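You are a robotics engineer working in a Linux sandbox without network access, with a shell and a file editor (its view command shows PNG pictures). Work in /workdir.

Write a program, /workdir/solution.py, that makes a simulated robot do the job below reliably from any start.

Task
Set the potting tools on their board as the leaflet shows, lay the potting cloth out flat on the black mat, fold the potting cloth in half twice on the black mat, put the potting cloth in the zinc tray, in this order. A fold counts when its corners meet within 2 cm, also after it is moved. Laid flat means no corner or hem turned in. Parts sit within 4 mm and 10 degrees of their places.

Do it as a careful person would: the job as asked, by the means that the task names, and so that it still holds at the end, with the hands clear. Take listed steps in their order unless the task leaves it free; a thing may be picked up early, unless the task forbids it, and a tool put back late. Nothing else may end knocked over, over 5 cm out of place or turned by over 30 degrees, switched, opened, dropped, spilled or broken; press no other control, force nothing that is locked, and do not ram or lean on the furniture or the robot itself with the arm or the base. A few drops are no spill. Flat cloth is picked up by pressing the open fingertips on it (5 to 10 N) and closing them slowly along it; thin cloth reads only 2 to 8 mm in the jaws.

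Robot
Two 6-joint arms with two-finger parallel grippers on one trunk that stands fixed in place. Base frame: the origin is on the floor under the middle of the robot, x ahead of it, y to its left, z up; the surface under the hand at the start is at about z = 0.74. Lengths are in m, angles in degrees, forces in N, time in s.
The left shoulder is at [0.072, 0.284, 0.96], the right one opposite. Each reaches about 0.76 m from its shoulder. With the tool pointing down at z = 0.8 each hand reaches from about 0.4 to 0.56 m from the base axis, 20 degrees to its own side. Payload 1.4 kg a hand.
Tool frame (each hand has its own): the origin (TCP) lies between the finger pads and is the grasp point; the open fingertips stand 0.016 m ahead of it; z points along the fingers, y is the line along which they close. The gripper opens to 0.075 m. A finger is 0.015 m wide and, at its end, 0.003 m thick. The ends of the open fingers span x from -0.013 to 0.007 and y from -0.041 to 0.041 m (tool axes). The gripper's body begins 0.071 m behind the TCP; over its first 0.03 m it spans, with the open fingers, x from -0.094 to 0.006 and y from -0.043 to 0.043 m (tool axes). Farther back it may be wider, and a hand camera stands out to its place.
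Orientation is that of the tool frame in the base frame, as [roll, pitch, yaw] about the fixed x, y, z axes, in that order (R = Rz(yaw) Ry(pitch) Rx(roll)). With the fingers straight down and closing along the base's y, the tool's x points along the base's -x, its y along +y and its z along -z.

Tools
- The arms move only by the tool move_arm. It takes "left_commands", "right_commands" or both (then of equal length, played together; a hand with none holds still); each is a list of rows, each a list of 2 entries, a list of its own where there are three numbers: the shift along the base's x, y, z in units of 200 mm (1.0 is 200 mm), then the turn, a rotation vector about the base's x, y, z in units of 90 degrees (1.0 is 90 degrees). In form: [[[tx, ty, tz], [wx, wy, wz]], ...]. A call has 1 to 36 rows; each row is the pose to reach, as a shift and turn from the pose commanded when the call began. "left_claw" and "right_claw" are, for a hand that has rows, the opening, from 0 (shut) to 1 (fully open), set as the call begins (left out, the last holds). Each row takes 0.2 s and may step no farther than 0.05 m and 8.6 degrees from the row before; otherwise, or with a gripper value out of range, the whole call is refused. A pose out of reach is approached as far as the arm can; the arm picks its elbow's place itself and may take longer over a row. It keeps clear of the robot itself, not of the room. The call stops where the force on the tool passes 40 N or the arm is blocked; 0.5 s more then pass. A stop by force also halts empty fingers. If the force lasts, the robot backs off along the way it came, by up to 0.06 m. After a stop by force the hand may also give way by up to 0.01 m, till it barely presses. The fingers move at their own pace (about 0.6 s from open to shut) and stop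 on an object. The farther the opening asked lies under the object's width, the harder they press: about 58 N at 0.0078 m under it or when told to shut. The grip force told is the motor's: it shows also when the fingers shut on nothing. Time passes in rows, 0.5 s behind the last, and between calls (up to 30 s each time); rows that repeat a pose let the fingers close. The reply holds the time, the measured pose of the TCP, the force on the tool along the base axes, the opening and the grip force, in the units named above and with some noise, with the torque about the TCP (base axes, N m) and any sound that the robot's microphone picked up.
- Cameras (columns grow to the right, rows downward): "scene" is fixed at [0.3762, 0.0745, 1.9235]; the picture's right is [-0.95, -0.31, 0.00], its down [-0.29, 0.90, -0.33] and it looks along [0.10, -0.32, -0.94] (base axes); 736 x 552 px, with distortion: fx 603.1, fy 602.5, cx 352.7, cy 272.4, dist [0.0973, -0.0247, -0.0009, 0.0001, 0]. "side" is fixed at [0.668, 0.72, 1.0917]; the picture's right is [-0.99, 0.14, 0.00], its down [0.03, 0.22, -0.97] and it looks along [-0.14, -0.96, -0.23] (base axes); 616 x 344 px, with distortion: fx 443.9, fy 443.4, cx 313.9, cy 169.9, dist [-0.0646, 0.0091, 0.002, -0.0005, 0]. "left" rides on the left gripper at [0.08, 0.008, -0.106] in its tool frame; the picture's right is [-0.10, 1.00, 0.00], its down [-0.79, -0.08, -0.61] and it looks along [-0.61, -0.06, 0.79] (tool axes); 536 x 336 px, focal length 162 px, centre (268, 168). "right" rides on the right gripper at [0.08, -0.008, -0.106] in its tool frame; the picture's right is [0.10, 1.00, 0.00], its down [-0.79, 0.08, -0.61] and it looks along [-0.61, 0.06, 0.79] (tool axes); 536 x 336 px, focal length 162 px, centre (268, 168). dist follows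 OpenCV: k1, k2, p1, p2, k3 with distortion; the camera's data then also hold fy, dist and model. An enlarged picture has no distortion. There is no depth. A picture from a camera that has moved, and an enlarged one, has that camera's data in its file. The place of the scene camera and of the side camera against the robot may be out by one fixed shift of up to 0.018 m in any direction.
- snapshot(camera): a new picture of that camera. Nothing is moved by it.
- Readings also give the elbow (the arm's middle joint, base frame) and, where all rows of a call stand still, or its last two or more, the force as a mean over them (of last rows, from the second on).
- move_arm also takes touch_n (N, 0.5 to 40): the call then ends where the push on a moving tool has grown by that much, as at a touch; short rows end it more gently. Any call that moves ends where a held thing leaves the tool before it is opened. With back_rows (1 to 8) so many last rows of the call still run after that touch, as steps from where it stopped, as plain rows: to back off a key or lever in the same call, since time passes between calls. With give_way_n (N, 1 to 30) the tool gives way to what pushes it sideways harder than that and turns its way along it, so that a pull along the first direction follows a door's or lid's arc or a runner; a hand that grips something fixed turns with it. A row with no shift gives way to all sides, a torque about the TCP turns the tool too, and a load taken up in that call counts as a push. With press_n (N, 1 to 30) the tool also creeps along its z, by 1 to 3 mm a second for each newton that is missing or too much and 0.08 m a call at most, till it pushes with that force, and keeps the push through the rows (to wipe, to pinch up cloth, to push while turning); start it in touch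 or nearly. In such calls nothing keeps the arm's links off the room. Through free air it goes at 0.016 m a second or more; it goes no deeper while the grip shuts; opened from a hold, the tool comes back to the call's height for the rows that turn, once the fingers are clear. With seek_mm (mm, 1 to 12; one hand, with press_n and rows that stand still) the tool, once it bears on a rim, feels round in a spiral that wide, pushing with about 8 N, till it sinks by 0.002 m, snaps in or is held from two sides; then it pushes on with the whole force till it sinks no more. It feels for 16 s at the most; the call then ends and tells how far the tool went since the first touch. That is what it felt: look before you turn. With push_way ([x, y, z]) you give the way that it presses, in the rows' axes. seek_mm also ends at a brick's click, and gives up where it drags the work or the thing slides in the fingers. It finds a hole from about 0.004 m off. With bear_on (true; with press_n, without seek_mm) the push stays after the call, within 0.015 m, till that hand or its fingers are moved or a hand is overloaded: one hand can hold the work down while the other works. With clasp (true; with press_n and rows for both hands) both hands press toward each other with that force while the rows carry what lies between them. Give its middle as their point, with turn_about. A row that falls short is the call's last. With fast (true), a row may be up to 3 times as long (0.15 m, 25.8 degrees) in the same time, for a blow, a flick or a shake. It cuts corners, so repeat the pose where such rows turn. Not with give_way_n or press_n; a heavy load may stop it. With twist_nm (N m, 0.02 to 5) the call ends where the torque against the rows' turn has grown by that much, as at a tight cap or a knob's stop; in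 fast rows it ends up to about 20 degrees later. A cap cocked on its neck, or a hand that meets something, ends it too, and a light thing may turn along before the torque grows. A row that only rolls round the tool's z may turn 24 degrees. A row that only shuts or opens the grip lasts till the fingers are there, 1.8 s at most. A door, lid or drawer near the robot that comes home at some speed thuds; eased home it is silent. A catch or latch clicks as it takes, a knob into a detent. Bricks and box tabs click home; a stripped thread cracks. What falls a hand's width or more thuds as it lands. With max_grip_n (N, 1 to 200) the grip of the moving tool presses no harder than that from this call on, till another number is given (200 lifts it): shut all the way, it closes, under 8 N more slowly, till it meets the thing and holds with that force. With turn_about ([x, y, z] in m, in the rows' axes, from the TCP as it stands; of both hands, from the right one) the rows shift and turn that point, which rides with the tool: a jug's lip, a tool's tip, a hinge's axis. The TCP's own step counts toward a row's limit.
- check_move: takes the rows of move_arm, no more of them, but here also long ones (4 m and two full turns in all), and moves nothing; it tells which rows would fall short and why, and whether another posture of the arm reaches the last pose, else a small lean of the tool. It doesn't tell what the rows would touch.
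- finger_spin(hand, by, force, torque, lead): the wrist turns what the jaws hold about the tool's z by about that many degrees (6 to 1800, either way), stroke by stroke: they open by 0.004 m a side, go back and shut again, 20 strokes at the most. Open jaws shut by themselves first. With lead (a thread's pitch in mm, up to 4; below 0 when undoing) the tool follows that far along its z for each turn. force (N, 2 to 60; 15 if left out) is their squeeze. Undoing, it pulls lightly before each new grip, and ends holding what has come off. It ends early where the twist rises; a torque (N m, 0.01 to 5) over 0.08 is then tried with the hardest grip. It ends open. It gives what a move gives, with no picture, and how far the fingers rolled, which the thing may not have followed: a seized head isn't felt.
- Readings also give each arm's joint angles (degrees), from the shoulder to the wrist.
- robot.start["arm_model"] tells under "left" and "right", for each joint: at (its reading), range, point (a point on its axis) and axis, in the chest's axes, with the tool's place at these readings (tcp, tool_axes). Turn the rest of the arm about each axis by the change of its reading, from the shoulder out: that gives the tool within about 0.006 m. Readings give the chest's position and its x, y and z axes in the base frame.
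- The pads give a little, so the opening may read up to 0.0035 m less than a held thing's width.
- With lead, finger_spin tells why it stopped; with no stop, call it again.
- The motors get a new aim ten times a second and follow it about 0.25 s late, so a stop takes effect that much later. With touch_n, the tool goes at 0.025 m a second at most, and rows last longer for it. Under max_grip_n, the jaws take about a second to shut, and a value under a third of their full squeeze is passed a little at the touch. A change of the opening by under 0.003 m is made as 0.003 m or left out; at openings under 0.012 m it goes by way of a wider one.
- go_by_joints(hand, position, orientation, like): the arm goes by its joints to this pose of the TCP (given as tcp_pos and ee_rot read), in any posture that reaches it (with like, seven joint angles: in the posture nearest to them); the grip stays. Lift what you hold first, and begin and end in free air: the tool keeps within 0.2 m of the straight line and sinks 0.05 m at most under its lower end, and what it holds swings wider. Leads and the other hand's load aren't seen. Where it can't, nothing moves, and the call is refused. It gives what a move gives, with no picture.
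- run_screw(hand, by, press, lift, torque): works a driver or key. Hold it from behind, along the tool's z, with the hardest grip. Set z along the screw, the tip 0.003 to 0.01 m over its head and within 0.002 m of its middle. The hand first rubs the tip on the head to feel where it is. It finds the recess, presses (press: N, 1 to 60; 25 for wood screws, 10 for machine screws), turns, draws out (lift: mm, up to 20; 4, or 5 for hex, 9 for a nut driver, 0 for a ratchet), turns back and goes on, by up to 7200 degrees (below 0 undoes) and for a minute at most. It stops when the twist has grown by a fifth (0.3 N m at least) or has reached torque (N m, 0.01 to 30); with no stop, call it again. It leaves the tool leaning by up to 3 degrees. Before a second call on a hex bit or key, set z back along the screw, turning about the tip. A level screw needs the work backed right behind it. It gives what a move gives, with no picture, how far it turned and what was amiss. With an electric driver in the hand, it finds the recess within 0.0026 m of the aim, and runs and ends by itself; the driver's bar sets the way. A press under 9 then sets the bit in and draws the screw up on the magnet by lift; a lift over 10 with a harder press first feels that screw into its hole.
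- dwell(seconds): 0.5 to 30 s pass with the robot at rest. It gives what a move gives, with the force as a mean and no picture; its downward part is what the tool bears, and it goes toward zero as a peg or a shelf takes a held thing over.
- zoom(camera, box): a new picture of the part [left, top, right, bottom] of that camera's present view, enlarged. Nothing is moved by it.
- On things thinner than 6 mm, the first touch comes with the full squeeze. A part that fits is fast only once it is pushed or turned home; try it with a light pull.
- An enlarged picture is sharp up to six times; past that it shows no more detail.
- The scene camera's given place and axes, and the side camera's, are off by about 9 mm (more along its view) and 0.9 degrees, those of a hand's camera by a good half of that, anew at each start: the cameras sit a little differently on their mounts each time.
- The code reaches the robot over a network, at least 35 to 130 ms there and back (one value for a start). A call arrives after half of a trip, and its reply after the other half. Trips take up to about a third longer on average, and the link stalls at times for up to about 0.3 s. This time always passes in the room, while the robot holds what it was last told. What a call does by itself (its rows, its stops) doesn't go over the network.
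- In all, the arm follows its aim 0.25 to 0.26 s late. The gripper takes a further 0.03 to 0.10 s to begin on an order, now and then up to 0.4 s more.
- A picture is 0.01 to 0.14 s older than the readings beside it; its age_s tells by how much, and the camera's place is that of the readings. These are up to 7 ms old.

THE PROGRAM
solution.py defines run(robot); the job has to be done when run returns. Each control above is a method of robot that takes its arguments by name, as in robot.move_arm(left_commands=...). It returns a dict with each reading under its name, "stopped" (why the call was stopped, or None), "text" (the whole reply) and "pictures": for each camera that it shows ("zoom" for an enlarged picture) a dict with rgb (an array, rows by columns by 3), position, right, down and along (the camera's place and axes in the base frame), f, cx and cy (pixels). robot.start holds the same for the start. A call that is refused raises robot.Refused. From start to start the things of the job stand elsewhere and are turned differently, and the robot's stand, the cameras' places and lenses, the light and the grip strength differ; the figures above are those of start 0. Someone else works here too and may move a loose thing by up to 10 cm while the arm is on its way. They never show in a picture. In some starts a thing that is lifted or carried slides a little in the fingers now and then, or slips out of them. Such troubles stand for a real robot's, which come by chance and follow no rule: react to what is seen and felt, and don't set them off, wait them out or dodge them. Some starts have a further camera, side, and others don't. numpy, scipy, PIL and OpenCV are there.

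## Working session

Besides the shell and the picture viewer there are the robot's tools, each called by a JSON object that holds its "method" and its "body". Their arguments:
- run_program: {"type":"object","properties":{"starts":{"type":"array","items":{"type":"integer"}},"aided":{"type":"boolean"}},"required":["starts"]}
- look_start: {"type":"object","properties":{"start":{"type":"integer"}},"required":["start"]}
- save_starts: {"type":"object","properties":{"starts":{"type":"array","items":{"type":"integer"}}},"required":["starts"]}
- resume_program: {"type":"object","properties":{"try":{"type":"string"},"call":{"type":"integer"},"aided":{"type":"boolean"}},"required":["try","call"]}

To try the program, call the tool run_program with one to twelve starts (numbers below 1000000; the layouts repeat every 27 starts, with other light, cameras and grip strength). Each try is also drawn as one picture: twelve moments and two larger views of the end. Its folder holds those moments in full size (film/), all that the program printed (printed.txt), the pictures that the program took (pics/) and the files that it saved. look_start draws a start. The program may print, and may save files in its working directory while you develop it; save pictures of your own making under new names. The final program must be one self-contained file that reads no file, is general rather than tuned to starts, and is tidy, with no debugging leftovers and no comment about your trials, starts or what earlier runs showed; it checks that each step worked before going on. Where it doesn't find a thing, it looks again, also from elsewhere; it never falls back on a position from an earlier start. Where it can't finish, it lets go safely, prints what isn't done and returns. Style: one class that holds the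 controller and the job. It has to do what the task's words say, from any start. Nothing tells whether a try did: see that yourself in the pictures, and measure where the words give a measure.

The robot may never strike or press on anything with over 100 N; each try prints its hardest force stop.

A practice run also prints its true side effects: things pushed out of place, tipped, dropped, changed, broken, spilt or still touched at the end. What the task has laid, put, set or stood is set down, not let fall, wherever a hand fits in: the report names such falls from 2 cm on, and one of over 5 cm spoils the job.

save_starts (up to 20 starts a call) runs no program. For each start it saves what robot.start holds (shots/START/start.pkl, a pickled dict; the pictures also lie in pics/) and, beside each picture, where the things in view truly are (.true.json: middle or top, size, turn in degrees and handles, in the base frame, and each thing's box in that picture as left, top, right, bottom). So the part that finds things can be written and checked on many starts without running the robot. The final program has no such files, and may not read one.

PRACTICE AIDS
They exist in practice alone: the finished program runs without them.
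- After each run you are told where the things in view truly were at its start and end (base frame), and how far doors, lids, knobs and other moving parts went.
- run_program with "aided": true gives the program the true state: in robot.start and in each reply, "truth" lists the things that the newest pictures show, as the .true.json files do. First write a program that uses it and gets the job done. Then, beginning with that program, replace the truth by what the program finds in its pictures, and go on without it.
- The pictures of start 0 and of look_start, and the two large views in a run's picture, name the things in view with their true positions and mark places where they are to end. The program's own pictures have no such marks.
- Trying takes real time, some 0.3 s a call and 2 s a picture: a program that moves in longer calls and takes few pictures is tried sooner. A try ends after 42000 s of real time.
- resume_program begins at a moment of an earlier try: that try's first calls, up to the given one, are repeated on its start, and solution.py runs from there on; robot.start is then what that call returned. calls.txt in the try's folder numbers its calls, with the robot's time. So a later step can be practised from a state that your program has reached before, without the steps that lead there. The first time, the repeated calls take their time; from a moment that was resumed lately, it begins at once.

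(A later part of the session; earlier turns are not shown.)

```bash
cd /workdir && cat > exp/qlib.py <<'E'
class Lay:
    def __init__(s,j,sequel,tilt=0.,maxbad=8):
        s.j=j;closed=j.stage[1]
        for k in range(3):
            v,st=j.arrange_strip(closed);closed=st.facing;p=j.plan_folds(j.crease_grips(v,st.corners,(0,2)),tilt,sequel)[0];g=p.grip;s.p,s.g,s.poses,s.v,s.st=p,g,g.poses,v,st
            dev_place(j,p);s.end=p.middle+p.way*(HALF_SIDE/2-RIDGE)
            C=true_corners(j);lead=[i for i in range(4) if (C[i,:2]-C[:,:2].mean(0))@p.way>0];trail=[i for i in range(4) if i not in lead]
            s.order=sorted(trail,key=lambda i:-C[i,2])+sorted(lead,key=lambda i:C[i,2]);log('order',s.order)
            for h,T in s.poses.items(): j.travel(h,shifted(T,.06*UP),FOLD_GAP,still=2)
            shifts={h:j.cloth_shift(h,v,apply(T,FINGERTIP)[:2]) for h,T in s.poses.items()}
            j.pinch({h:shifted(T,lift_to(shifts[h],0.)) for h,T in s.poses.items()},FOLD_GAP,.012,.003);r=s.rel('pinched')
            if np.ptp(np.abs(r[:,0]))<maxbad: return
            j.let_go(HANDS,FOLD_GAP)
    def rel(s,tag):
        j,p,g=s.j,s.p,s.g
        j.robot.snapshot(camera='left');C=true_corners(j)+np.r_[offset(j),0];m=(j.tip('left')+j.tip('right'))/2
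        r=[[int((c-m)[:2]@p.way*1e3),int((c-m)[:2]@g.u*1e3),int((c[2]-.742)*1e3)] for c in C[s.order]]
        log('  ',tag,'s %d z %d'%((m[:2]-s.end)@p.way*1e3,(m[2]-MAT_Z)*1e3),[int(np.degrees(math.atan2(-j.where(h)[:2,2]@p.way,-j.where(h)[2,2]))) for h in HANDS],str(r).replace(', ',' '),'MAX %d'%max([0,*misfit(j).values()]));return np.array(r)
    def go(s,route,step=.03):
        j,p,g=s.j,s.p,s.g
        route=[(*r,0,0,0)[:5] for r in route]
        for a,z,t,w,e in route:
            R={h:[np.r_[s.end+a*p.way+(w+SIDE[h]*(g.reach+e))*g.u,MAT_Z+z]] for h in HANDS}
            starts={h:s.acc[h][-1] for h in HANDS} if getattr(s,'acc',None) else {h:j.where(h) for h in HANDS}
            plans,c=j.plan_routes(starts,R,{h:[turn(math.radians(t)*lift_to(across(p.way),0.))@s.poses[h][:3,:3]] for h in HANDS},creased=True)
            if c>=50: s.acc=None;return log('no plan',c,a,z,t)
            s.acc={h:(s.acc[h] if getattr(s,'acc',None) else [])+plans[h] for h in HANDS}
        j.follow(s.acc,step,free=False);s.acc=None;return True
    def pic(s,tag):
        j=s.j;m=(j.tip('left')+j.tip('right'))/2;sidepic(j,tag,np.r_[m[:2]-.05*s.p.way,MAT_Z+.07],.13)
E
cat > exp/q4.py <<'E'
C=[(-.22,.18),(-.14,.15),(-.105,.129),(-.065,.094),(-.02,.035),(0,.012)]
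def run(robot):
    j=restore(robot)
    guarded(body,j);times(j)
def body(j):
    s=Lay(j,lambda way:5*way[0])
    s.go([((s.g.middle-s.end)@s.p.way,.22,0,(s.g.middle-s.end)@s.g.u)])
    for t,dz in ((0,0),(45,0),(90,0),(90,-.02),(110,-.02),(-30,0)):
        n='t%d/%d'%(t,dz*1e3)
        if not s.go([(-.1,.21,t),(-.24,.2,t)]): continue
        s.rel(n+' hang');s.pic(n)
        s.go([(a,z+dz,t) for a,z in C[:2]]);s.rel(n+' touch')
        s.go([(a,z+dz,t) for a,z in C[2:4]]);s.rel(n+' mid');s.pic(n)
        s.go([(a,z,min(t,45)) for a,z in C[4:]]);s.rel(n+' END')
    j.release_crease(HANDS);v=folded_view(j,'fold2')
E
./mk.sh clib ilib plib qlib q4; ls runs/045_start21/pics | head -5; for s in 10 18 19 21 24 25 29 31; do echo $s $(ls runs/045_start$s/f_* 2>/dev/null | wc -l); done
```

```text
000_left.json
000_left.png
000_right.json
000_right.png
000_scene.json
10 2
18 2
19 2
21 2
24 2
25 2
29 6
31 0
```

{"method": "resume_program", "body": {"try": "045_start21", "call": 719, "aided": true}}

```text
start 21: the program ran to its end; ended at 1394 s after 192 calls; force stops 0; side effects: none; picture: runs/046_start21/film.png
truly, at the start (base frame, m): tool board middle [0.483, 0.59, 0.751], turned -177.0 degrees; red mini spade middle [0.523, -0.248, 0.753], turned 90.0 degrees; yellow mini rake middle [0.361, -0.25, 0.754], turned 90.0 degrees; blue mini brush middle [0.577, -0.25, 0.753], turned 90.0 degrees; purple mini dibber middle [0.415, -0.25, 0.753], turned 90.0 degrees; white mini fork middle [0.469, -0.248, 0.753], turned 90.0 degrees; squeeze bottle middle [0.505, -0.118, 0.807], turned 0.0 degrees; air blower middle [0.579, -0.117, 0.8], turned 0.0 degrees; sealed powder tub middle [0.431, -0.118, 0.767], turned 0.0 degrees; twine spool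 middle [0.357, -0.119, 0.769], turned 0.0 degrees; potting cloth middle [0.398, 0.185, 0.767], its own corners [[0.29, 0.256, 0.743], [0.379, 0.18, 0.743], [0.498, 0.078, 0.743], [0.345, 0.243, 0.762]], 19% lying open; black mat top [0.436, 0.2, 0.742], turned -90.0 degrees; kit tray top [0.468, -0.203, 0.744], turned 0.0 degrees; zinc tray middle [0.468, -0.203, 0.748], turned 0.0 degrees
truly, at the end (base frame, m): tool board middle [0.483, 0.589, 0.751], turned -177.0 degrees; red mini spade middle [0.478, 0.738, 0.763], turned -177.0 degrees; yellow mini rake middle [0.482, 0.7, 0.765], turned -176.0 degrees; blue mini brush middle [0.486, 0.659, 0.764], turned -176.0 degrees; purple mini dibber middle [0.488, 0.622, 0.764], turned -177.0 degrees; white mini fork middle [0.489, 0.579, 0.764], turned -177.0 degrees; squeeze bottle middle [0.533, 0.458, 0.813], turned -176.0 degrees; air blower middle [0.448, 0.451, 0.806], turned -176.0 degrees; sealed powder tub middle [0.529, 0.526, 0.773], turned -175.0 degrees; twine spool middle [0.446, 0.521, 0.774], turned -177.0 degrees; potting cloth middle [0.432, 0.174, 0.745], its own corners [[0.283, 0.296, 0.75], [0.275, 0.295, 0.752], [0.626, 0.223, 0.744], [0.609, 0.232, 0.754]], 49% lying open; black mat top [0.436, 0.2, 0.742], turned -90.0 degrees; kit tray top [0.468, -0.203, 0.744], turned 0.0 degrees
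```

```bash
cd /workdir; cut -c1-230 runs/046_start21/dev.txt | head -90
```

```text
restored /workdir/runs/045_start21/ck_719.pkl 0.000531662479035585
   board share 0.98 [0.  0.1]
STRIP 000_strip share 0.513 flaw 3 [378, 190, 381, 190] [2, 1, 1, 1] 4 facing -129 here 2.0/0.9 best 1.2/0.8 swing 40 by [ 0.004 -0.035] {'01': [-2, 3, 0], '23': [-1, -1, 10]}
   stroke left [ 64. 113.   0.] 27 [[3, -1, 4], [2, -1, 3], [72, 109, 3]]
   board share 0.98 [-0. -0.]
STRIP 001_strip share 0.514 flaw 1 [382, 192, 376, 189] [1, 1, 1, 1] 2 facing -105 here 1.6/0.7 best 1.2/0.8 swing 10 by [-0.058 -0.065] {'01': [-3, 2, 0], '23': [2, -1, 7]}
   fold: grip 74 mid [0.415 0.16 ] way 164 [ 0.7 -4.1  3.2] tilt [7, 0]
order [3, 2, 0, 1]
   shift left [-2.4  1.4] 0.99 known 0.64
   shift right [0.6 0.4] 0.97 known 0.84
   again {'left': array([ 3.3, -0.2,  0. ])}
   pinch left lean 24 0.0024 [[3, 0, 6], [2, 2, 3], [-3, 2, 3]]
   pinch right lean 24 0.0039 [[0, -1, 4], [0, -2, 2], [0, -2, 2]]
   pinched s -136 z 17 [0, 0] [[-162 83 12] [-176 79 1] [166 82 7] [174 79 10]] MAX 18
   board share 0.98 [ 0. -0.]
STRIP 004_strip share 0.467 flaw 38 [338, 191, 354, 189] [7, 2, 7, 1] 4 facing -105 here 1.6/0.7 best 1.2/0.8 swing 10 by [-0.059 -0.063] {'01': [-9, -1, 3], '23': [-12, 6, 11]}
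   stroke left [-51.  14.   0.] 0 [[-1, 1, 4], [-1, 1, 3], [-36, 7, 5]]
   board share 0.98 [-0.   0.1]
STRIP 005_strip share 0.509 flaw 2 [377, 190, 378, 189] [1, 2, 2, 1] 2 facing -104 here 1.4/0.7 best 1.2/0.8 swing 10 by [-0.043 -0.064] {'01': [-9, -1, 3], '23': [-12, 7, 10]}
   fold: grip 75 mid [0.373 0.188] way 165 [ 0.7 -4.   2.9] tilt [7, 7]
order [3, 2, 0, 1]
   shift left [-3.4  1.1] 0.95 known 0.66
   shift right [0.4 2.1] 0.95 known 0.84
   pinch left lean 24 0.0025 [[3, 0, 6], [3, 0, 3], [1, 0, 3]]
   pinch right lean 24 0.0022 [[0, 2, 4], [0, 0, 3], [1, 1, 3]]
   pinched s -170 z 13 [0, 0] [[-148 93 11] [-165 88 2] [163 84 7] [171 81 10]] MAX 20
   board share 0.98 [ 0.  -0.1]
STRIP 008_strip share 0.457 flaw 36 [340, 186, 343, 191] [5, 1, 2, 1] 4 facing -102 here 1.4/0.7 best 1.2/0.8 swing 10 by [-0.043 -0.065] {'01': [-8, 0, 3], '23': [-16, 9, 10]}
   stroke left [-50.  11.   0.] 0 [[-1, 2, 4], [-1, 2, 3], [-39, 5, 5]]
   board share 0.98 [ 0. -0.]
STRIP 009_strip share 0.506 flaw 7 [379, 188, 374, 190] [3, 2, 4, 1] 9 facing -101 here 1.2/0.7 best 1.1/0.8 swing 10 by [-0.025 -0.064] {'01': [-9, 0, 3], '23': [-15, 10, 9]}
   fold: grip 76 mid [0.401 0.16 ] way 166 [ 0.7 -4.1  3.4] tilt [0, 0]
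order [3, 2, 0, 1]
   shift left [-3.9  1.1] 0.93 known 0.62
   shift right [-0.1  1.6] 0.93 known 0.83
   pinch left lean 28 0.0133 [[-3, -2, 6], [-3, -1, 4], [-6, -2, 5]]
   pinch right lean 20 0.0025 [[1, 1, 5], [0, 0, 2], [2, 2, 2]]
   pinched s -113 z 14 [-1, 0] [[-147 101 11] [-166 95 3] [153 88 8] [161 86 10]] MAX 21
   t0/0 hang s -243 z 202 [23, 23] [[-17 123 12] [-37 118 2] [290 112 8] [297 110 10]] MAX 22
   t0/0 touch s -138 z 149 [0, 6] [[-122 121 12] [-142 116 2] [184 109 8] [192 108 10]] MAX 22
   t0/0 mid s -64 z 93 [-14, -7] [[-197 122 12] [-216 118 2] [110 111 8] [118 109 10]] MAX 22
   t0/0 END s 1 z 16 [-15, -14] [[-262 121 12] [-282 116 2] [45 110 8] [52 108 11]] MAX 22
   t45/0 hang s -239 z 199 [44, 44] [[-22 124 12] [-41 119 2] [285 113 8] [293 111 10]] MAX 22
   t45/0 touch s -138 z 146 [37, 43] [[-122 121 12] [-142 117 2] [184 110 8] [192 108 10]] MAX 22
   t45/0 mid s -63 z 93 [30, 44] [[-197 122 12] [-216 117 2] [110 110 8] [118 108 10]] MAX 22
   t45/0 END s -2 z 19 [34, 31] [[-258 124 12] [-277 119 2] [49 113 7] [58 111 9]] MAX 22
   t90/0 hang s -239 z 199 [74, 70] [[-21 124 12] [-40 119 2] [287 112 7] [295 111 10]] MAX 22
   t90/0 touch s -138 z 148 [73, 77] [[-122 120 12] [-142 116 2] [185 109 7] [193 107 10]] MAX 22
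   t90/0 mid s -64 z 93 [74, 68] [[-197 122 12] [-216 117 2] [111 111 7] [119 109 10]] MAX 22
   t90/0 END s -6 z 21 [59, 33] [[-254 119 12] [-273 114 2] [55 109 6] [64 107 9]] MAX 22
   t90/-20 hang s -240 z 200 [89, 76] [[-20 123 12] [-40 119 2] [290 113 7] [299 110 10]] MAX 22
   t90/-20 touch s -138 z 128 [83, 76] [[-122 120 12] [-142 115 2] [188 110 7] [197 107 10]] MAX 22
   t90/-20 mid s -64 z 73 [76, 64] [[-196 122 12] [-216 117 2] [114 112 7] [123 109 10]] MAX 22
   t90/-20 END s -3 z 20 [56, 30] [[-257 122 12] [-277 118 2] [59 112 6] [68 110 9]] MAX 22
   t110/-20 hang s -240 z 200 [88, 83] [[-20 123 12] [-40 118 2] [296 111 7] [305 109 10]] MAX 22
   t110/-20 touch s -138 z 129 [84, 90] [[-122 120 12] [-141 116 2] [195 109 7] [204 107 10]] MAX 22
no plan 53.322576073019654 -0.065 0.074 110
   t110/-20 mid s -138 z 129 [84, 90] [[-122 120 12] [-141 116 2] [195 109 7] [204 107 10]] MAX 22
   t110/-20 END s -2 z 21 [56, 31] [[-258 123 12] [-278 118 2] [60 114 6] [69 112 9]] MAX 22
   t-30/0 hang s -239 z 200 [34, 14] [[-21 124 12] [-41 119 2] [298 115 7] [307 113 10]] MAX 22
   t-30/0 touch s -139 z 151 [0, -4] [[-121 121 12] [-141 117 2] [198 112 7] [207 110 10]] MAX 22
   t-30/0 mid s -63 z 94 [-14, -16] [[-197 120 12] [-216 116 2] [123 111 7] [132 109 10]] MAX 22
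   t-30/0 END s 0 z 18 [-23, -36] [[-260 123 12] [-280 119 2] [61 113 8] [70 111 10]] MAX 22
   board share 0.98 [-0.  0.]
FOLD 012_fold2 share 0.487 {'01': [-8, -1, 2], '23': [-17, 9, 10]} top 0.766 t 1393 n 911
real {'snapshot': 24, 'zoom': 12, 'go_by_joints': 42, 'move_arm': 268, 'move_armP': 146} cpu 18
```

```bash
cd /workdir && for d in runs/03[5-9]* runs/04[0-5]*; do [ -f $d/dev.txt ] && awk -v d=${d#runs/} '/fold: grip/{f=1;s=""} f&&/pinch/{s=s" "$2" l"$4" g"$5" "$6$7$8$9$10$11$12$13$14} f&&/hems moved/{print d,s,$3,$4,$5,$6,$7;f=0}' $d/dev.txt; done | cut -c1-200; python mf.py 4 300 1 runs/046_start21/f_00[0-3].png
```

```text
039_start1  left l12 g0.0025 [[2,-1,4],[1,-1,3],[-3,1,3]] right l0 g0.0025 [[1,0,3],[0,0,1],[-2,-1,1]] [0. 0. 0. 0.] 
039_start1  left l24 g0.0049 [[1,-2,7],[0,-1,4],[-2,0,5]] right l24 g0.0034 [[0,1,6],[0,-1,4],[-6,1,5]] [0. 0. 0. 0.] 
040_start1  left l12 g0.0027 [[2,1,5],[1,1,3],[-1,2,3]] right l0 g0.0024 [[1,0,3],[0,0,1],[-3,-2,1]] [ 24. 22. -19. -19.]
040_start1  left l12 g0.0057 [[-1,-1,4],[-1,-1,1],[-3,1,2]] right l36 g0.0032 [[3,3,7],[2,2,5],[3,3,5]] [ 18. -24. -22. 18.]
045_start10  left l0 g0.0026 [[-1,0,1],[-1,-1,0],[-2,-1,0]] right l12 g0.0 [[2,1,8],[-4,-2,-1],[-14,-5,-2]] [ -4. -11. -22. 24.]
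045_start10  left l0 g0.0026 [[-1,1,2],[-1,0,0],[-1,0,0]] right l4 g0.0024 [[-1,-2,0],[-2,-1,-2],[-4,-1,-2]] [ 22. -23. -19. 22.]
045_start10  left l24 g0.0033 [[0,1,6],[0,2,2],[-4,3,3]] right l24 g0.0037 [[-1,1,4],[0,2,3],[1,1,3]] [-26. -25. 16. 17.] 
045_start18  left l0 g0.0025 [[0,1,2],[-1,0,0],[-1,1,0]] right l0 g0.0025 [[1,3,1],[1,4,-4],[-2,3,-4]] [ 23. -16. -22. 19.]
045_start18  left l16 g0.0047 [[0,-1,4],[1,0,1],[-3,1,2]] right l32 g0.0032 [[0,0,4],[-2,1,1],[-2,2,1]] [-25. -23. 18. 19.] 
045_start19  left l0 g0.0027 [[-1,-1,0],[-1,-2,-2],[-2,-2,-2]] right l0 g0.0023 [[2,1,3],[1,2,-1],[-2,1,-1]] [-24. -22. 22. 20.] 
045_start19  left l24 g0.0055 [[0,-1,4],[0,0,1],[-1,0,1]] right l24 g0.0039 [[1,2,4],[2,2,3],[1,1,3]] [ 20. -19. -21. 21.]
045_start21  left l16 g0.0026 [[-1,-1,4],[-1,-1,3],[-5,0,3]] right l8 g0.0025 [[1,0,2],[0,0,1],[-2,0,1]] [ 28. -18. -23. 22.]
045_start21  left l16 g0.0031 [[1,-1,5],[1,0,2],[-1,1,3]] right l32 g0.0034 [[1,2,4],[2,2,3],[3,4,3]] [ 20. 22. -21. -35.]
045_start24  left l0 g0.0026 [[-1,1,2],[-2,0,2],[-1,1,2]] right l0 g0.0026 [[1,1,2],[0,2,0],[-1,1,0]] [-21. 22. 21. -21.] 
045_start24  left l20 g0.0022 [[2,0,7],[2,1,5],[-3,4,5]] right l28 g0.0038 [[1,3,5],[0,3,4],[1,3,4]] [ 8. 17. -23. -12.]
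045_start25  left l0 g0.0025 [[0,0,2],[0,0,1],[-2,-1,1]] right l0 g0.0025 [[-1,-2,2],[-2,-2,0],[0,-3,1]] [ 24. 20. -21. -19.]
045_start25  left l16 g0.004 [[0,0,5],[1,1,3],[-3,1,3]] right l32 g0.0035 [[0,2,6],[0,0,4],[1,1,4]] [ 18. -29. -27. 16.]
045_start29  left l0 g0.0025 [[0,0,3],[-1,-1,1],[0,0,2]] right l0 g0.0025 [[0,3,3],[0,4,1],[-1,3,1]] [ 22. 20. -21. -23.]
045_start29  left l12 g0.0025 [[-2,1,4],[-2,2,1],[-4,2,2]] right l36 g0.0043 [[2,3,8],[0,3,6],[4,3,6]] [-25. 14. 11. -22.] 
045_start29  left l0 g0.0025 [[-2,0,3],[-2,1,1],[-3,1,2]] right l0 g0.0025 [[0,-1,2],[0,0,1],[0,-1,1]] [ 21. 22. -22. -21.]
045_start29  left l24 g0.0025 [[1,-1,7],[1,0,4],[-2,0,4]] right l24 g0.0036 [[0,1,6],[0,0,4],[1,0,5]] [ 21. -19. -15. 9.]
045_start29  left l0 g0.0029 [[0,0,3],[-1,0,1],[0,0,2]] right l0 g0.0025 [[1,2,3],[1,2,1],[-1,2,1]] [ 23. 22. -21. -20.]
045_start29  left l24 g0.0025 [[2,0,7],[3,1,4],[-2,2,4]] right l24 g0.004 [[0,4,6],[-1,3,5],[-1,3,5]] [-22. 14. 9. -15.] 
```

```bash
cd /workdir && sed -n 1,60p src/c_body.py; grep -n "max_grip\|claw" runs/046_start21/calls.txt | head -12 | cut -c1-300; head -30 runs/046_start21/calls.txt | cut -c1-200
```

```text
# ---------------------------------------------------------------- the robot's own shape and errors

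PLATFORM = (np.array([0.04, 0.0, 0.83]), np.array([0.12, 0.43, 0.032]))
PARKED = np.radians([-100, -5, 105, 70, 90, 0])
ROW_UNITS, ROW_LIMITS = np.array([0.2, math.pi / 2]), np.array([0.0495, 0.148])
FULL_GAP, TIP = 0.075, 0.016
FINGERTIP = np.array([0.0, 0.0, TIP])
# Sections of a finger: height along the tool's z, x of its back edge, and thickness.
FINGER = ((0.016, -0.005, 0.003), (0.008, -0.012, 0.005), (0.0, -0.018, 0.008), (-0.009, -0.028, 0.011),
          (-0.019, -0.042, 0.015), (-0.03, -0.066, 0.018), (-0.047, -0.096, 0.024))


def nominal_mount(hand):
    s = SIDE[hand]
    along, right = unit([-0.6085, -0.0595 * s, 0.7913]), unit([-0.0973 * s, 0.9953, 0.0])
    return pose(np.array([right, np.cross(along, right), along]).T, [0.0792, 0.008 * s - 0.0007, -0.106])


MOUNT = {h: nominal_mount(h) for h in HANDS}
HAND_LENS = {"f": np.array([162.0, 162.0]), "c": np.array([267.5, 167.5]), "dist": np.zeros(5)}
# Spreads of an arm's errors: joint zeros, backlash, sag of joints 2 to 5, its foot, and its camera's turn and shift.
ERROR_SPREAD = np.concatenate([np.radians([2.0] * 6), np.radians([0.1, 0.1, 0.1, 0.25, 0.25, 0.4]),
                               np.radians([2.0, 2.0, 5.0, 4.0]), [0.012, 0.012, 0.008], np.radians([0.6] * 3), [0.004] * 3])
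FRICTION_BAND = np.radians([0.38, 1.35, 0.85, 0.65, 0.64, 0.58])


def joint_errors(errors, q, sense):
    """True less read joint angles; sense is the way each joint last moved."""
    pitch = q[..., 1] + q[..., 2] + q[..., 3]
    hand = 0.14 * np.sin(pitch)
    fore = hand + FOREARM * np.sin(q[..., 1] + q[..., 2] - FOREARM_SET)
    zero = np.zeros_like(hand)
    levers = np.stack([zero, fore + UPPER_ARM * np.sin(q[..., 1]) - 0.35, fore - 0.25, hand, 0.07 * np.cos(q[..., 4]), zero], -1)
    return errors[:6] + errors[6:12] * sense + np.r_[0, errors[12:16], 0] * levers


def true_pose(hand, errors, q, sense):
    return shifted(tool_pose(hand, q + joint_errors(errors, q, sense)), errors[16:19])


def true_mount(hand, errors):
    return nudged(MOUNT[hand], errors[19:25])


# The corners of the open fingertips that a hand's camera sees farthest out.
TIP_CORNERS = np.array([[0.0062, s * (FULL_GAP / 2 + 0.0015), TIP - 0.0006] for s in (-1, 1)])


def fingertip_pixels(hand, pictures):
    """Where the open fingertips show in a hand's camera: they alone stay dark in all of its pictures."""
    brightest, found = np.max([p.rgb for p in pictures], 0).mean(2).astype(np.float32), []
    for x, y in project(NS(T=MOUNT[hand], **HAND_LENS), TIP_CORNERS).astype(int) - 20:
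        patch = cv2.resize(brightest[y:y + 48, x:x + 40], None, fx=5, fy=5, interpolation=cv2.INTER_CUBIC)
        dark = np.percentile(patch[-60:], 15)
        labels = ndimage.label(ndimage.binary_opening(patch < dark + 22, iterations=3))[0]
        core = labels == 1 + np.bincount(labels[-5], minlength=2)[1:].argmax()
        light = np.maximum(ndimage.grey_dilation(ndimage.grey_opening(patch, 15), 17), dark + 44)
        rows, columns = np.nonzero(ndimage.binary_dilation(core, iterations=5) & (patch < (dark + light) / 2))
1 0.8 s go_by_joints
2 1.5 s go_by_joints
3 5.1 s move_arm
4 5.1 s snapshot
5 11.1 s move_arm
6 12.5 s move_arm
7 12.6 s snapshot
8 15.8 s move_arm
9 15.8 s snapshot
10 18.8 s move_arm
11 18.8 s snapshot
12 22.8 s move_arm
13 22.9 s snapshot
14 25.4 s move_arm
15 25.5 s snapshot
16 29.9 s move_arm
17 29.9 s snapshot
18 33.3 s move_arm
19 33.4 s snapshot
20 36.1 s move_arm
21 36.2 s snapshot
22 40.4 s move_arm
23 40.4 s snapshot
24 47.4 s move_arm
25 53.2 s move_arm
26 53.3 s snapshot
27 57.7 s move_arm
28 57.7 s snapshot
29 60.9 s move_arm
30 61.0 s snapshot
```

```bash
cd /workdir
python - <<'E'
s=open('exp/qlib.py').read()
a=s.index("    def __init__");b=s.index("    def rel")
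s=s[:a]+'''    def __init__(s,j,sequel,tilt=0.):
        s.j=j;closed=j.stage[1]
        v,st=j.arrange_strip(closed);p=j.plan_folds(j.crease_grips(v,st.corners,(0,2)),tilt,sequel)[0];g=p.grip;s.p,s.g,s.poses,s.v,s.st=p,g,g.poses,v,st
        dev_place(j,p);s.end=p.middle+p.way*(HALF_SIDE/2-RIDGE)
        C=true_corners(j);lead=[i for i in range(4) if (C[i,:2]-C[:,:2].mean(0))@p.way>0];trail=[i for i in range(4) if i not in lead]
        s.order=sorted(trail,key=lambda i:-C[i,2])+sorted(lead,key=lambda i:C[i,2]);log('order',s.order)
        for h,T in s.poses.items(): j.travel(h,shifted(T,.06*UP),FOLD_GAP,still=2)
        shifts={h:j.cloth_shift(h,v,apply(T,FINGERTIP)[:2]) for h,T in s.poses.items()}
        s.at={h:shifted(T,lift_to(shifts[h],0.)) for h,T in s.poses.items()}
        s.closed='left' if g.u@st.facing>0 else 'right';s.open=OTHER[s.closed];log('open hand',s.open)
    def hp(s,h,tag): frame(s.j.picture(h,[198,90,338,190]).rgb,tag)
'''+s[b:]
s=s.replace("'MAX %d'%max([0,*misfit(j).values()]))","'MAX %d'%max([0,*misfit(j).values()]),[round(j.gap(h)*1e3,1) for h in HANDS])")
open('exp/qlib.py','w').write(s)
E
cat > exp/q5.py <<'E'
def run(robot):
    j=restore(robot)
    guarded(body,j);times(j)
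def body(j):
    s=Lay(j,lambda way:5*way[0])
    def st(tag):
        log('    F',[j.reading[h+'_ft_force'] for h in HANDS],[j.reading[h+'_grip_force'] for h in HANDS],'t',j.reading['clock']);s.rel(tag);s.hp(s.open,tag);sidepic(j,tag,j.tip(s.open),.045)
    st('above');j.touch_down(s.at,FOLD_GAP,7,.003);st('down')
    for grip in (6,25):
        j.work_jaws(HANDS,0,max_grip_n=grip,**j.push(HANDS,7));log(j.reading['text'][:0]);st('grip%d'%grip)
    for z in (.012,.03):
        j.follow({h:[shifted(j.where(h),z*UP)] for h in HANDS},.015);st('lift')
E
./mk.sh clib ilib plib qlib q5
```

```text
(no output)
```

{"method": "resume_program", "body": {"try": "045_start21", "call": 719, "aided": true}}

```text
start 21: the program ran to its end; ended at 1195 s after 60 calls; force stops 0; side effects: potting cloth is still touched; picture: runs/047_start21/film.png
truly, at the start (base frame, m): tool board middle [0.483, 0.59, 0.751], turned -177.0 degrees; red mini spade middle [0.523, -0.248, 0.753], turned 90.0 degrees; yellow mini rake middle [0.361, -0.25, 0.754], turned 90.0 degrees; blue mini brush middle [0.577, -0.25, 0.753], turned 90.0 degrees; purple mini dibber middle [0.415, -0.25, 0.753], turned 90.0 degrees; white mini fork middle [0.469, -0.248, 0.753], turned 90.0 degrees; squeeze bottle middle [0.505, -0.118, 0.807], turned 0.0 degrees; air blower middle [0.579, -0.117, 0.8], turned 0.0 degrees; sealed powder tub middle [0.431, -0.118, 0.767], turned 0.0 degrees; twine spool middle [0.357, -0.119, 0.769], turned 0.0 degrees; potting cloth middle [0.398, 0.185, 0.767], its own corners [[0.29, 0.256, 0.743], [0.379, 0.18, 0.743], [0.498, 0.078, 0.743], [0.345, 0.243, 0.762]], 19% lying open; black mat top [0.436, 0.2, 0.742], turned -90.0 degrees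; kit tray top [0.468, -0.203, 0.744], turned 0.0 degrees; zinc tray middle [0.468, -0.203, 0.748], turned 0.0 degrees
truly, at the end (base frame, m): tool board middle [0.483, 0.589, 0.751], turned -177.0 degrees; red mini spade middle [0.478, 0.738, 0.763], turned -177.0 degrees; yellow mini rake middle [0.482, 0.7, 0.765], turned -176.0 degrees; blue mini brush middle [0.486, 0.659, 0.764], turned -176.0 degrees; purple mini dibber middle [0.488, 0.622, 0.764], turned -177.0 degrees; white mini fork middle [0.489, 0.579, 0.764], turned -177.0 degrees; squeeze bottle middle [0.533, 0.458, 0.813], turned -176.0 degrees; air blower middle [0.448, 0.451, 0.806], turned -176.0 degrees; sealed powder tub middle [0.529, 0.526, 0.773], turned -175.0 degrees; twine spool middle [0.446, 0.521, 0.774], turned -177.0 degrees; potting cloth middle [0.478, 0.168, 0.753], its own corners [[0.345, 0.287, 0.749], [0.336, 0.286, 0.752], [0.659, 0.207, 0.743], [0.648, 0.215, 0.754]], 45% lying open; black mat top [0.436, 0.2, 0.742], turned -90.0 degrees; kit tray top [0.468, -0.203, 0.744], turned 0.0 degrees; zinc tray middle [0.468, -0.203, 0.748], turned 0.0 degrees; leaflet middle [0.764, 0.547, 0.873], turned -85.0 degrees
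```

```bash
cd /workdir; cut -c1-200 runs/047_start21/dev.txt | tail -20; python mf.py 4 290 1 runs/047_start21/f_*.png
```

```text
order [3, 2, 0, 1]
   shift left [-2.6  1.4] 0.99 known 0.67
   shift right [0.6 0.4] 0.98 known 0.84
open hand left
    F [[-5.5, -0.5, 0.0], [-5.3, -3.0, 0.3]] [0.0, 0.0] t 1174.2
   above s -131 z 59 [0, 0] [[-188 86 8] [-186 86 1] [182 90 9] [186 91 9]] MAX 7 [49.5, 50.5]
   again {'left': array([4.7, 1.1, 0. ])}
    F [[1.7, 1.5, 10.8], [-0.3, -1.4, 12.7]] [0.1, 0.0] t 1184.3
   down s -129 z 2 [0, 0] [[-189 87 9] [-187 88 1] [180 91 9] [184 93 9]] MAX 8 [49.4, 50.4]

    F [[-2.0, -0.5, 9.7], [-1.7, -0.1, 8.9]] [9.5, 50.3] t 1188.5
   grip6 s -127 z 2 [0, 0] [[-164 87 12] [-176 83 1] [164 85 7] [173 82 10]] MAX 16 [2.7, 2.7]

    F [[-1.1, 0.9, 8.7], [-1.7, -1.5, 9.4]] [26.6, 24.9] t 1190.2
   grip25 s -127 z 2 [0, 0] [[-164 87 12] [-176 83 1] [164 85 7] [173 82 10]] MAX 16 [2.4, 3.3]
    F [[3.6, 1.2, -0.9], [0.2, 0.6, -2.3]] [26.0, 25.0] t 1193.1
   lift s -128 z 14 [0, 0] [[-163 87 12] [-175 82 1] [166 83 7] [173 80 10]] MAX 16 [2.3, 3.3]
    F [[-0.2, 0.2, -1.6], [-0.8, -0.2, -1.2]] [26.2, 25.1] t 1194.9
   lift s -128 z 45 [0, 0] [[-153 88 12] [-167 85 1] [158 79 7] [166 74 10]] MAX 18 [2.3, 3.3]
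real {'snapshot': 14, 'zoom': 10, 'go_by_joints': 15, 'move_arm': 61, 'move_armP': 49} cpu 6
```

View /workdir/tmp/m.png

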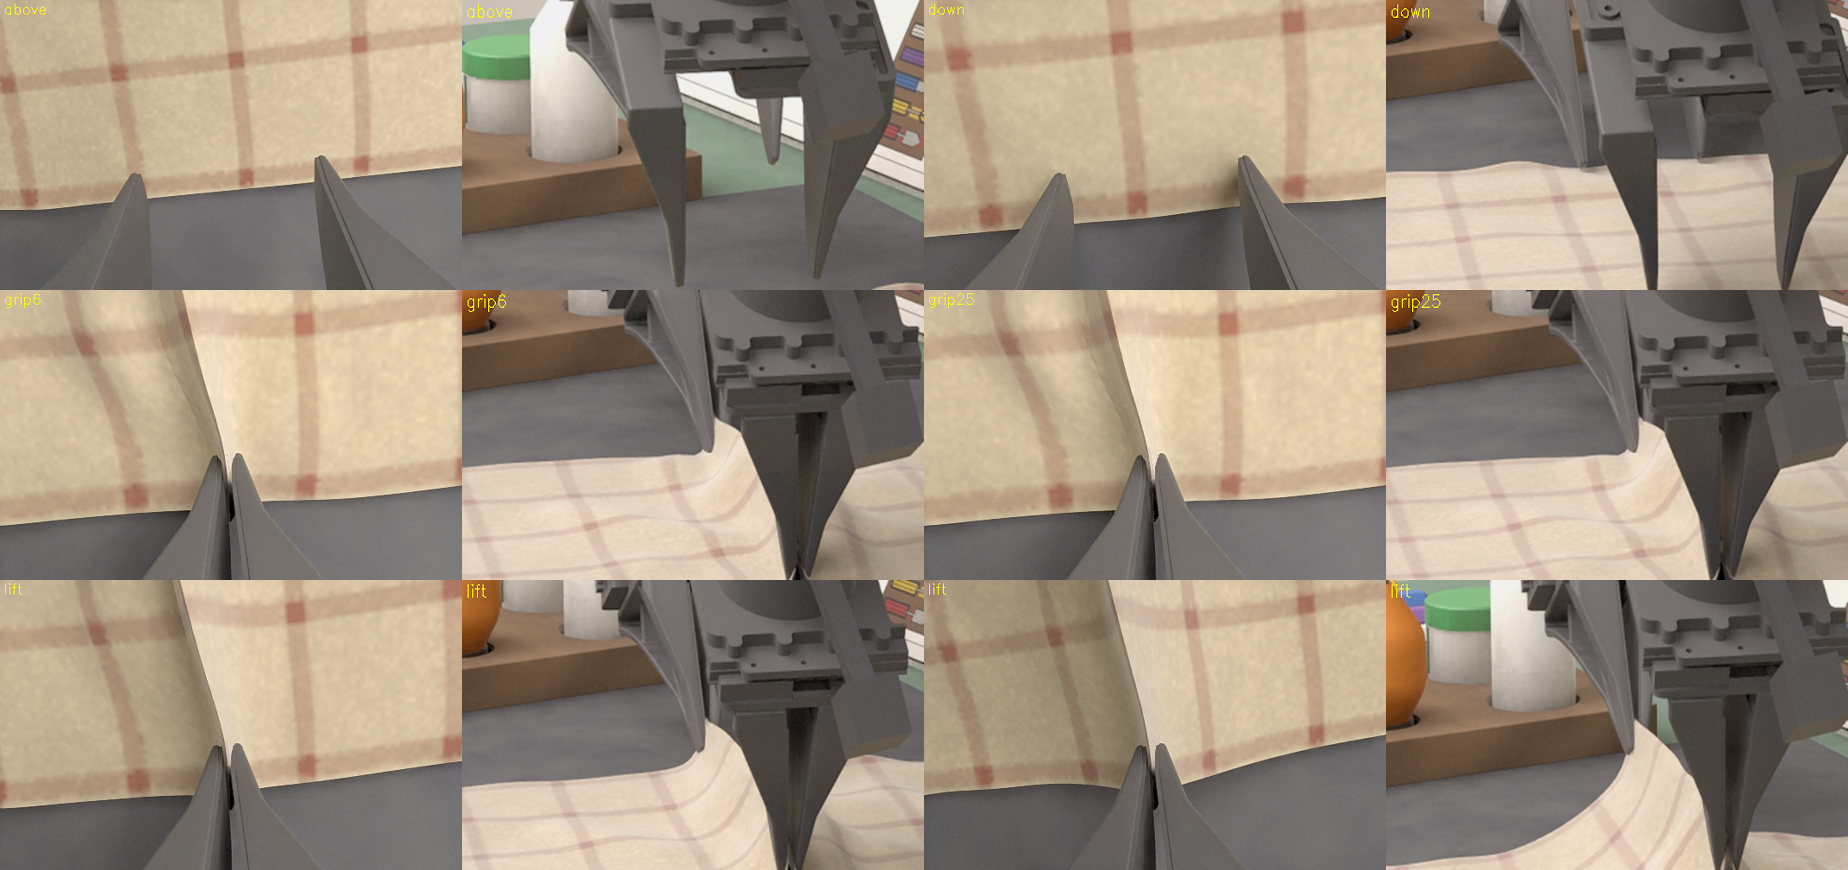

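```bash
cd /workdir && python - <<'E'
exec(open('ed.py').read())
sub('src/q_fold.py','def crease_grips(self, view, corners, sides):','def crease_grips(self, view, corners, sides, insets):')
sub('src/q_fold.py','inset_point(view, halves[k], -u, HEM_INSET), inset_point(view, halves[k - 2], u, HEM_INSET)','inset_point(view, halves[k], -u, insets[k]), inset_point(view, halves[k - 2], u, insets[k - 2])')
sub('src/q_fold.py','squareness(view).corners, range(4))','squareness(view).corners, range(4), [HEM_INSET] * 4)')
sub('src/q_fold.py','strip.corners, (0, 2))','strip.corners, (0, 2), STRIP_INSETS)')
sub('src/e_cloth_vision.py','FLAT_FLAW, STROKE_LAG','STRIP_INSETS = (HEM_INSET, 0.0, 0.026, 0.0)\nFLAT_FLAW, STROKE_LAG')
sub('exp/qlib.py','st.corners,(0,2))','st.corners,(0,2),STRIP_INSETS)')
E
cat > exp/q4.py <<'E'
C=[(-.22,.18),(-.14,.15),(-.105,.129),(-.065,.094),(-.02,.035),(0,.012)]
def run(robot):
    j=restore(robot)
    guarded(body,j);times(j)
def body(j):
    s=Lay(j,lambda way:5*way[0])
    def st(tag): s.rel(tag);s.hp(s.open,tag)
    j.touch_down(s.at,FOLD_GAP,7,.003);st('down')
    for grip in (6,25): j.work_jaws(HANDS,0,max_grip_n=grip,**j.push(HANDS,7));st('grip%d'%grip)
    j.follow({h:[shifted(j.where(h),.012*UP)] for h in HANDS},.015);st('lift')
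    if min(map(j.gap,HANDS))<.003: return
    s.go([((s.g.middle-s.end)@s.p.way,.22,0,(s.g.middle-s.end)@s.g.u)])
    for t,dz in ((0,0),(45,0),(90,0),(100,-.02)):
        n='t%d/%d'%(t,dz*1e3)
        if not s.go([(-.1,.21,t),(-.24,.2,t)]): continue
        if s.rel(n+' hang')[:,0].max()>100: return
        s.pic(n)
        s.go([(a,z+dz,t) for a,z in C[:2]]);s.rel(n+' touch')
        s.go([(a,z+dz,min(t,90)) for a,z in C[2:4]]);s.rel(n+' mid');s.pic(n)
        s.go([(a,z,min(t,45)) for a,z in C[4:]]);s.rel(n+' END');s.pic(n)
    j.release_crease(HANDS);v=folded_view(j,'fold2')
E
./mk.sh clib ilib plib qlib q4
```

```text
(no output)
```

{"method": "resume_program", "body": {"try": "045_start21", "call": 719, "aided": true}}

```text
start 21: the program ran to its end; ended at 1251 s after 110 calls; force stops 0; side effects: none; picture: runs/048_start21/film.png
truly, at the start (base frame, m): tool board middle [0.483, 0.59, 0.751], turned -177.0 degrees; red mini spade middle [0.523, -0.248, 0.753], turned 90.0 degrees; yellow mini rake middle [0.361, -0.25, 0.754], turned 90.0 degrees; blue mini brush middle [0.577, -0.25, 0.753], turned 90.0 degrees; purple mini dibber middle [0.415, -0.25, 0.753], turned 90.0 degrees; white mini fork middle [0.469, -0.248, 0.753], turned 90.0 degrees; squeeze bottle middle [0.505, -0.118, 0.807], turned 0.0 degrees; air blower middle [0.579, -0.117, 0.8], turned 0.0 degrees; sealed powder tub middle [0.431, -0.118, 0.767], turned 0.0 degrees; twine spool middle [0.357, -0.119, 0.769], turned 0.0 degrees; potting cloth middle [0.398, 0.185, 0.767], its own corners [[0.29, 0.256, 0.743], [0.379, 0.18, 0.743], [0.498, 0.078, 0.743], [0.345, 0.243, 0.762]], 19% lying open; black mat top [0.436, 0.2, 0.742], turned -90.0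 degrees; kit tray top [0.468, -0.203, 0.744], turned 0.0 degrees; zinc tray middle [0.468, -0.203, 0.748], turned 0.0 degrees
truly, at the end (base frame, m): tool board middle [0.483, 0.589, 0.751], turned -177.0 degrees; red mini spade middle [0.478, 0.738, 0.763], turned -177.0 degrees; yellow mini rake middle [0.482, 0.7, 0.765], turned -176.0 degrees; blue mini brush middle [0.486, 0.659, 0.764], turned -176.0 degrees; purple mini dibber middle [0.488, 0.622, 0.764], turned -177.0 degrees; white mini fork middle [0.489, 0.579, 0.764], turned -177.0 degrees; squeeze bottle middle [0.533, 0.458, 0.813], turned -176.0 degrees; air blower middle [0.448, 0.451, 0.806], turned -176.0 degrees; sealed powder tub middle [0.529, 0.526, 0.773], turned -175.0 degrees; twine spool middle [0.446, 0.521, 0.774], turned -177.0 degrees; potting cloth middle [0.422, 0.173, 0.746], its own corners [[0.516, 0.24, 0.743], [0.518, 0.208, 0.743], [0.542, 0.221, 0.746], [0.527, 0.228, 0.758]], 27% lying open; black mat top [0.436, 0.2, 0.742], turned -90.0 degrees; kit tray top [0.468, -0.203, 0.744], turned 0.0 degrees
```

```bash
cd /workdir; cut -c1-200 runs/048_start21/dev.txt | tail -32; python mf.py 4 290 1 runs/048_start21/f_*.png
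```

```text
STRIP 001_strip share 0.514 flaw 1 [382, 192, 376, 189] [1, 1, 1, 1] 1 facing -107 here 1.6/0.7 best 1.2/0.8 swing 20 by [-0.055 -0.064] {'01': [-4, 2, 0], '23': [1, -1, 9]}
   fold: grip 73 mid [0.415 0.174] way 163 [ 0.8 -3.9  3.3] tilt [0, 0]
order [3, 2, 0, 1]
   shift left [-2.6  1.6] 0.99 known 0.63
   shift right [0.9 0.4] 0.99 known 0.84
open hand left
   again {'left': array([4.9, 0.1, 0. ])}
   again {'left': array([-3.6,  0.3,  0. ])}
   again {'left': array([3.3, 0.3, 0. ])}
   down s -137 z 2 [0, 0] [[-187 91 10] [-186 92 1] [182 96 9] [185 97 9]] MAX 9 [49.4, 49.5]
   grip6 s -135 z 2 [0, 0] [[-166 93 13] [-165 95 3] [161 93 9] [166 94 9]] MAX 10 [5.0, 4.0]
   grip25 s -136 z 2 [0, 0] [[-165 93 13] [-165 95 3] [162 93 9] [166 94 9]] MAX 10 [4.4, 3.4]
   lift s -136 z 15 [0, 0] [[-164 93 13] [-164 94 3] [163 91 9] [166 92 9]] MAX 10 [4.4, 3.3]
   t0/0 hang s -239 z 199 [29, 17] [[-27 103 44] [-12 101 34] [12 99 37] [10 94 33]] MAX 41 [4.3, 3.3]
   t0/0 touch s -140 z 152 [8, 7] [[-59 91 15] [-53 93 1] [-3 91 1] [-26 71 1]] MAX 58 [4.2, 3.1]
   t0/0 mid s -65 z 93 [-7, -7] [[-124 97 11] [-126 96 1] [-76 99 1] [-97 74 1]] MAX 50 [4.2, 3.1]
   t0/0 END s -1 z 13 [-14, -14] [[-167 96 12] [-167 97 2] [-134 100 1] [-143 75 1]] MAX 34 [4.1, 3.1]
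   t45/0 hang s -239 z 198 [44, 44] [[-29 88 40] [-13 86 27] [19 96 36] [2 82 34]] MAX 49 [3.9, 3.1]
   t45/0 touch s -138 z 150 [29, 43] [[-69 80 17] [-68 82 1] [-37 96 1] [-46 71 1]] MAX 39 [3.9, 3.1]
   t45/0 mid s -63 z 92 [29, 43] [[-126 81 17] [-132 80 5] [-104 93 1] [-109 70 1]] MAX 31 [3.9, 3.1]
   t45/0 END s -1 z 15 [33, 30] [[-169 85 16] [-175 84 5] [-150 97 1] [-156 73 1]] MAX 29 [3.9, 3.1]
   t90/0 hang s -238 z 196 [73, 71] [[-40 90 49] [-30 85 31] [0 96 32] [-9 86 39]] MAX 44 [3.9, 3.1]
   t90/0 touch s -139 z 147 [73, 77] [[-71 81 18] [-77 76 1] [-49 90 1] [-53 69 1]] MAX 31 [3.9, 3.1]
   t90/0 mid s -63 z 93 [74, 68] [[-114 84 19] [-130 76 10] [-105 91 1] [-108 70 1]] MAX 30 [3.9, 3.1]
   t90/0 END s 1 z 14 [55, 34] [[-163 83 20] [-180 77 9] [-157 90 1] [-159 69 1]] MAX 27 [3.9, 3.0]
   t100/-20 hang s -237 z 197 [85, 81] [[-39 101 66] [-29 98 45] [-7 104 43] [-9 91 47]] MAX 39 [3.9, 3.0]
   t100/-20 touch s -136 z 129 [85, 88] [[-70 94 16] [-77 97 1] [-35 104 1] [-59 76 1]] MAX 42 [3.9, 3.0]
   t100/-20 mid s -59 z 75 [78, 70] [[-123 90 16] [-140 87 5] [-101 98 1] [-122 68 1]] MAX 40 [3.9, 3.0]
   t100/-20 END s -3 z 17 [56, 33] [[-164 86 16] [-181 84 4] [-149 94 1] [-161 65 1]] MAX 33 [3.7, 3.0]
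   board share 0.98 [ 0.  -0.1]
FOLD 004_fold2 share 0.261 {'01': [2, -32, 0], '02': [26, -19, 3], '03': [11, -12, 15], '12': [24, 13, 3], '13': [9, 20, 15], '23': [-15, 7, 12]} top 0.768 t 1251 n 829
real {'snapshot': 26, 'zoom': 16, 'go_by_joints': 17, 'move_arm': 374, 'move_armP': 49} cpu 9
```

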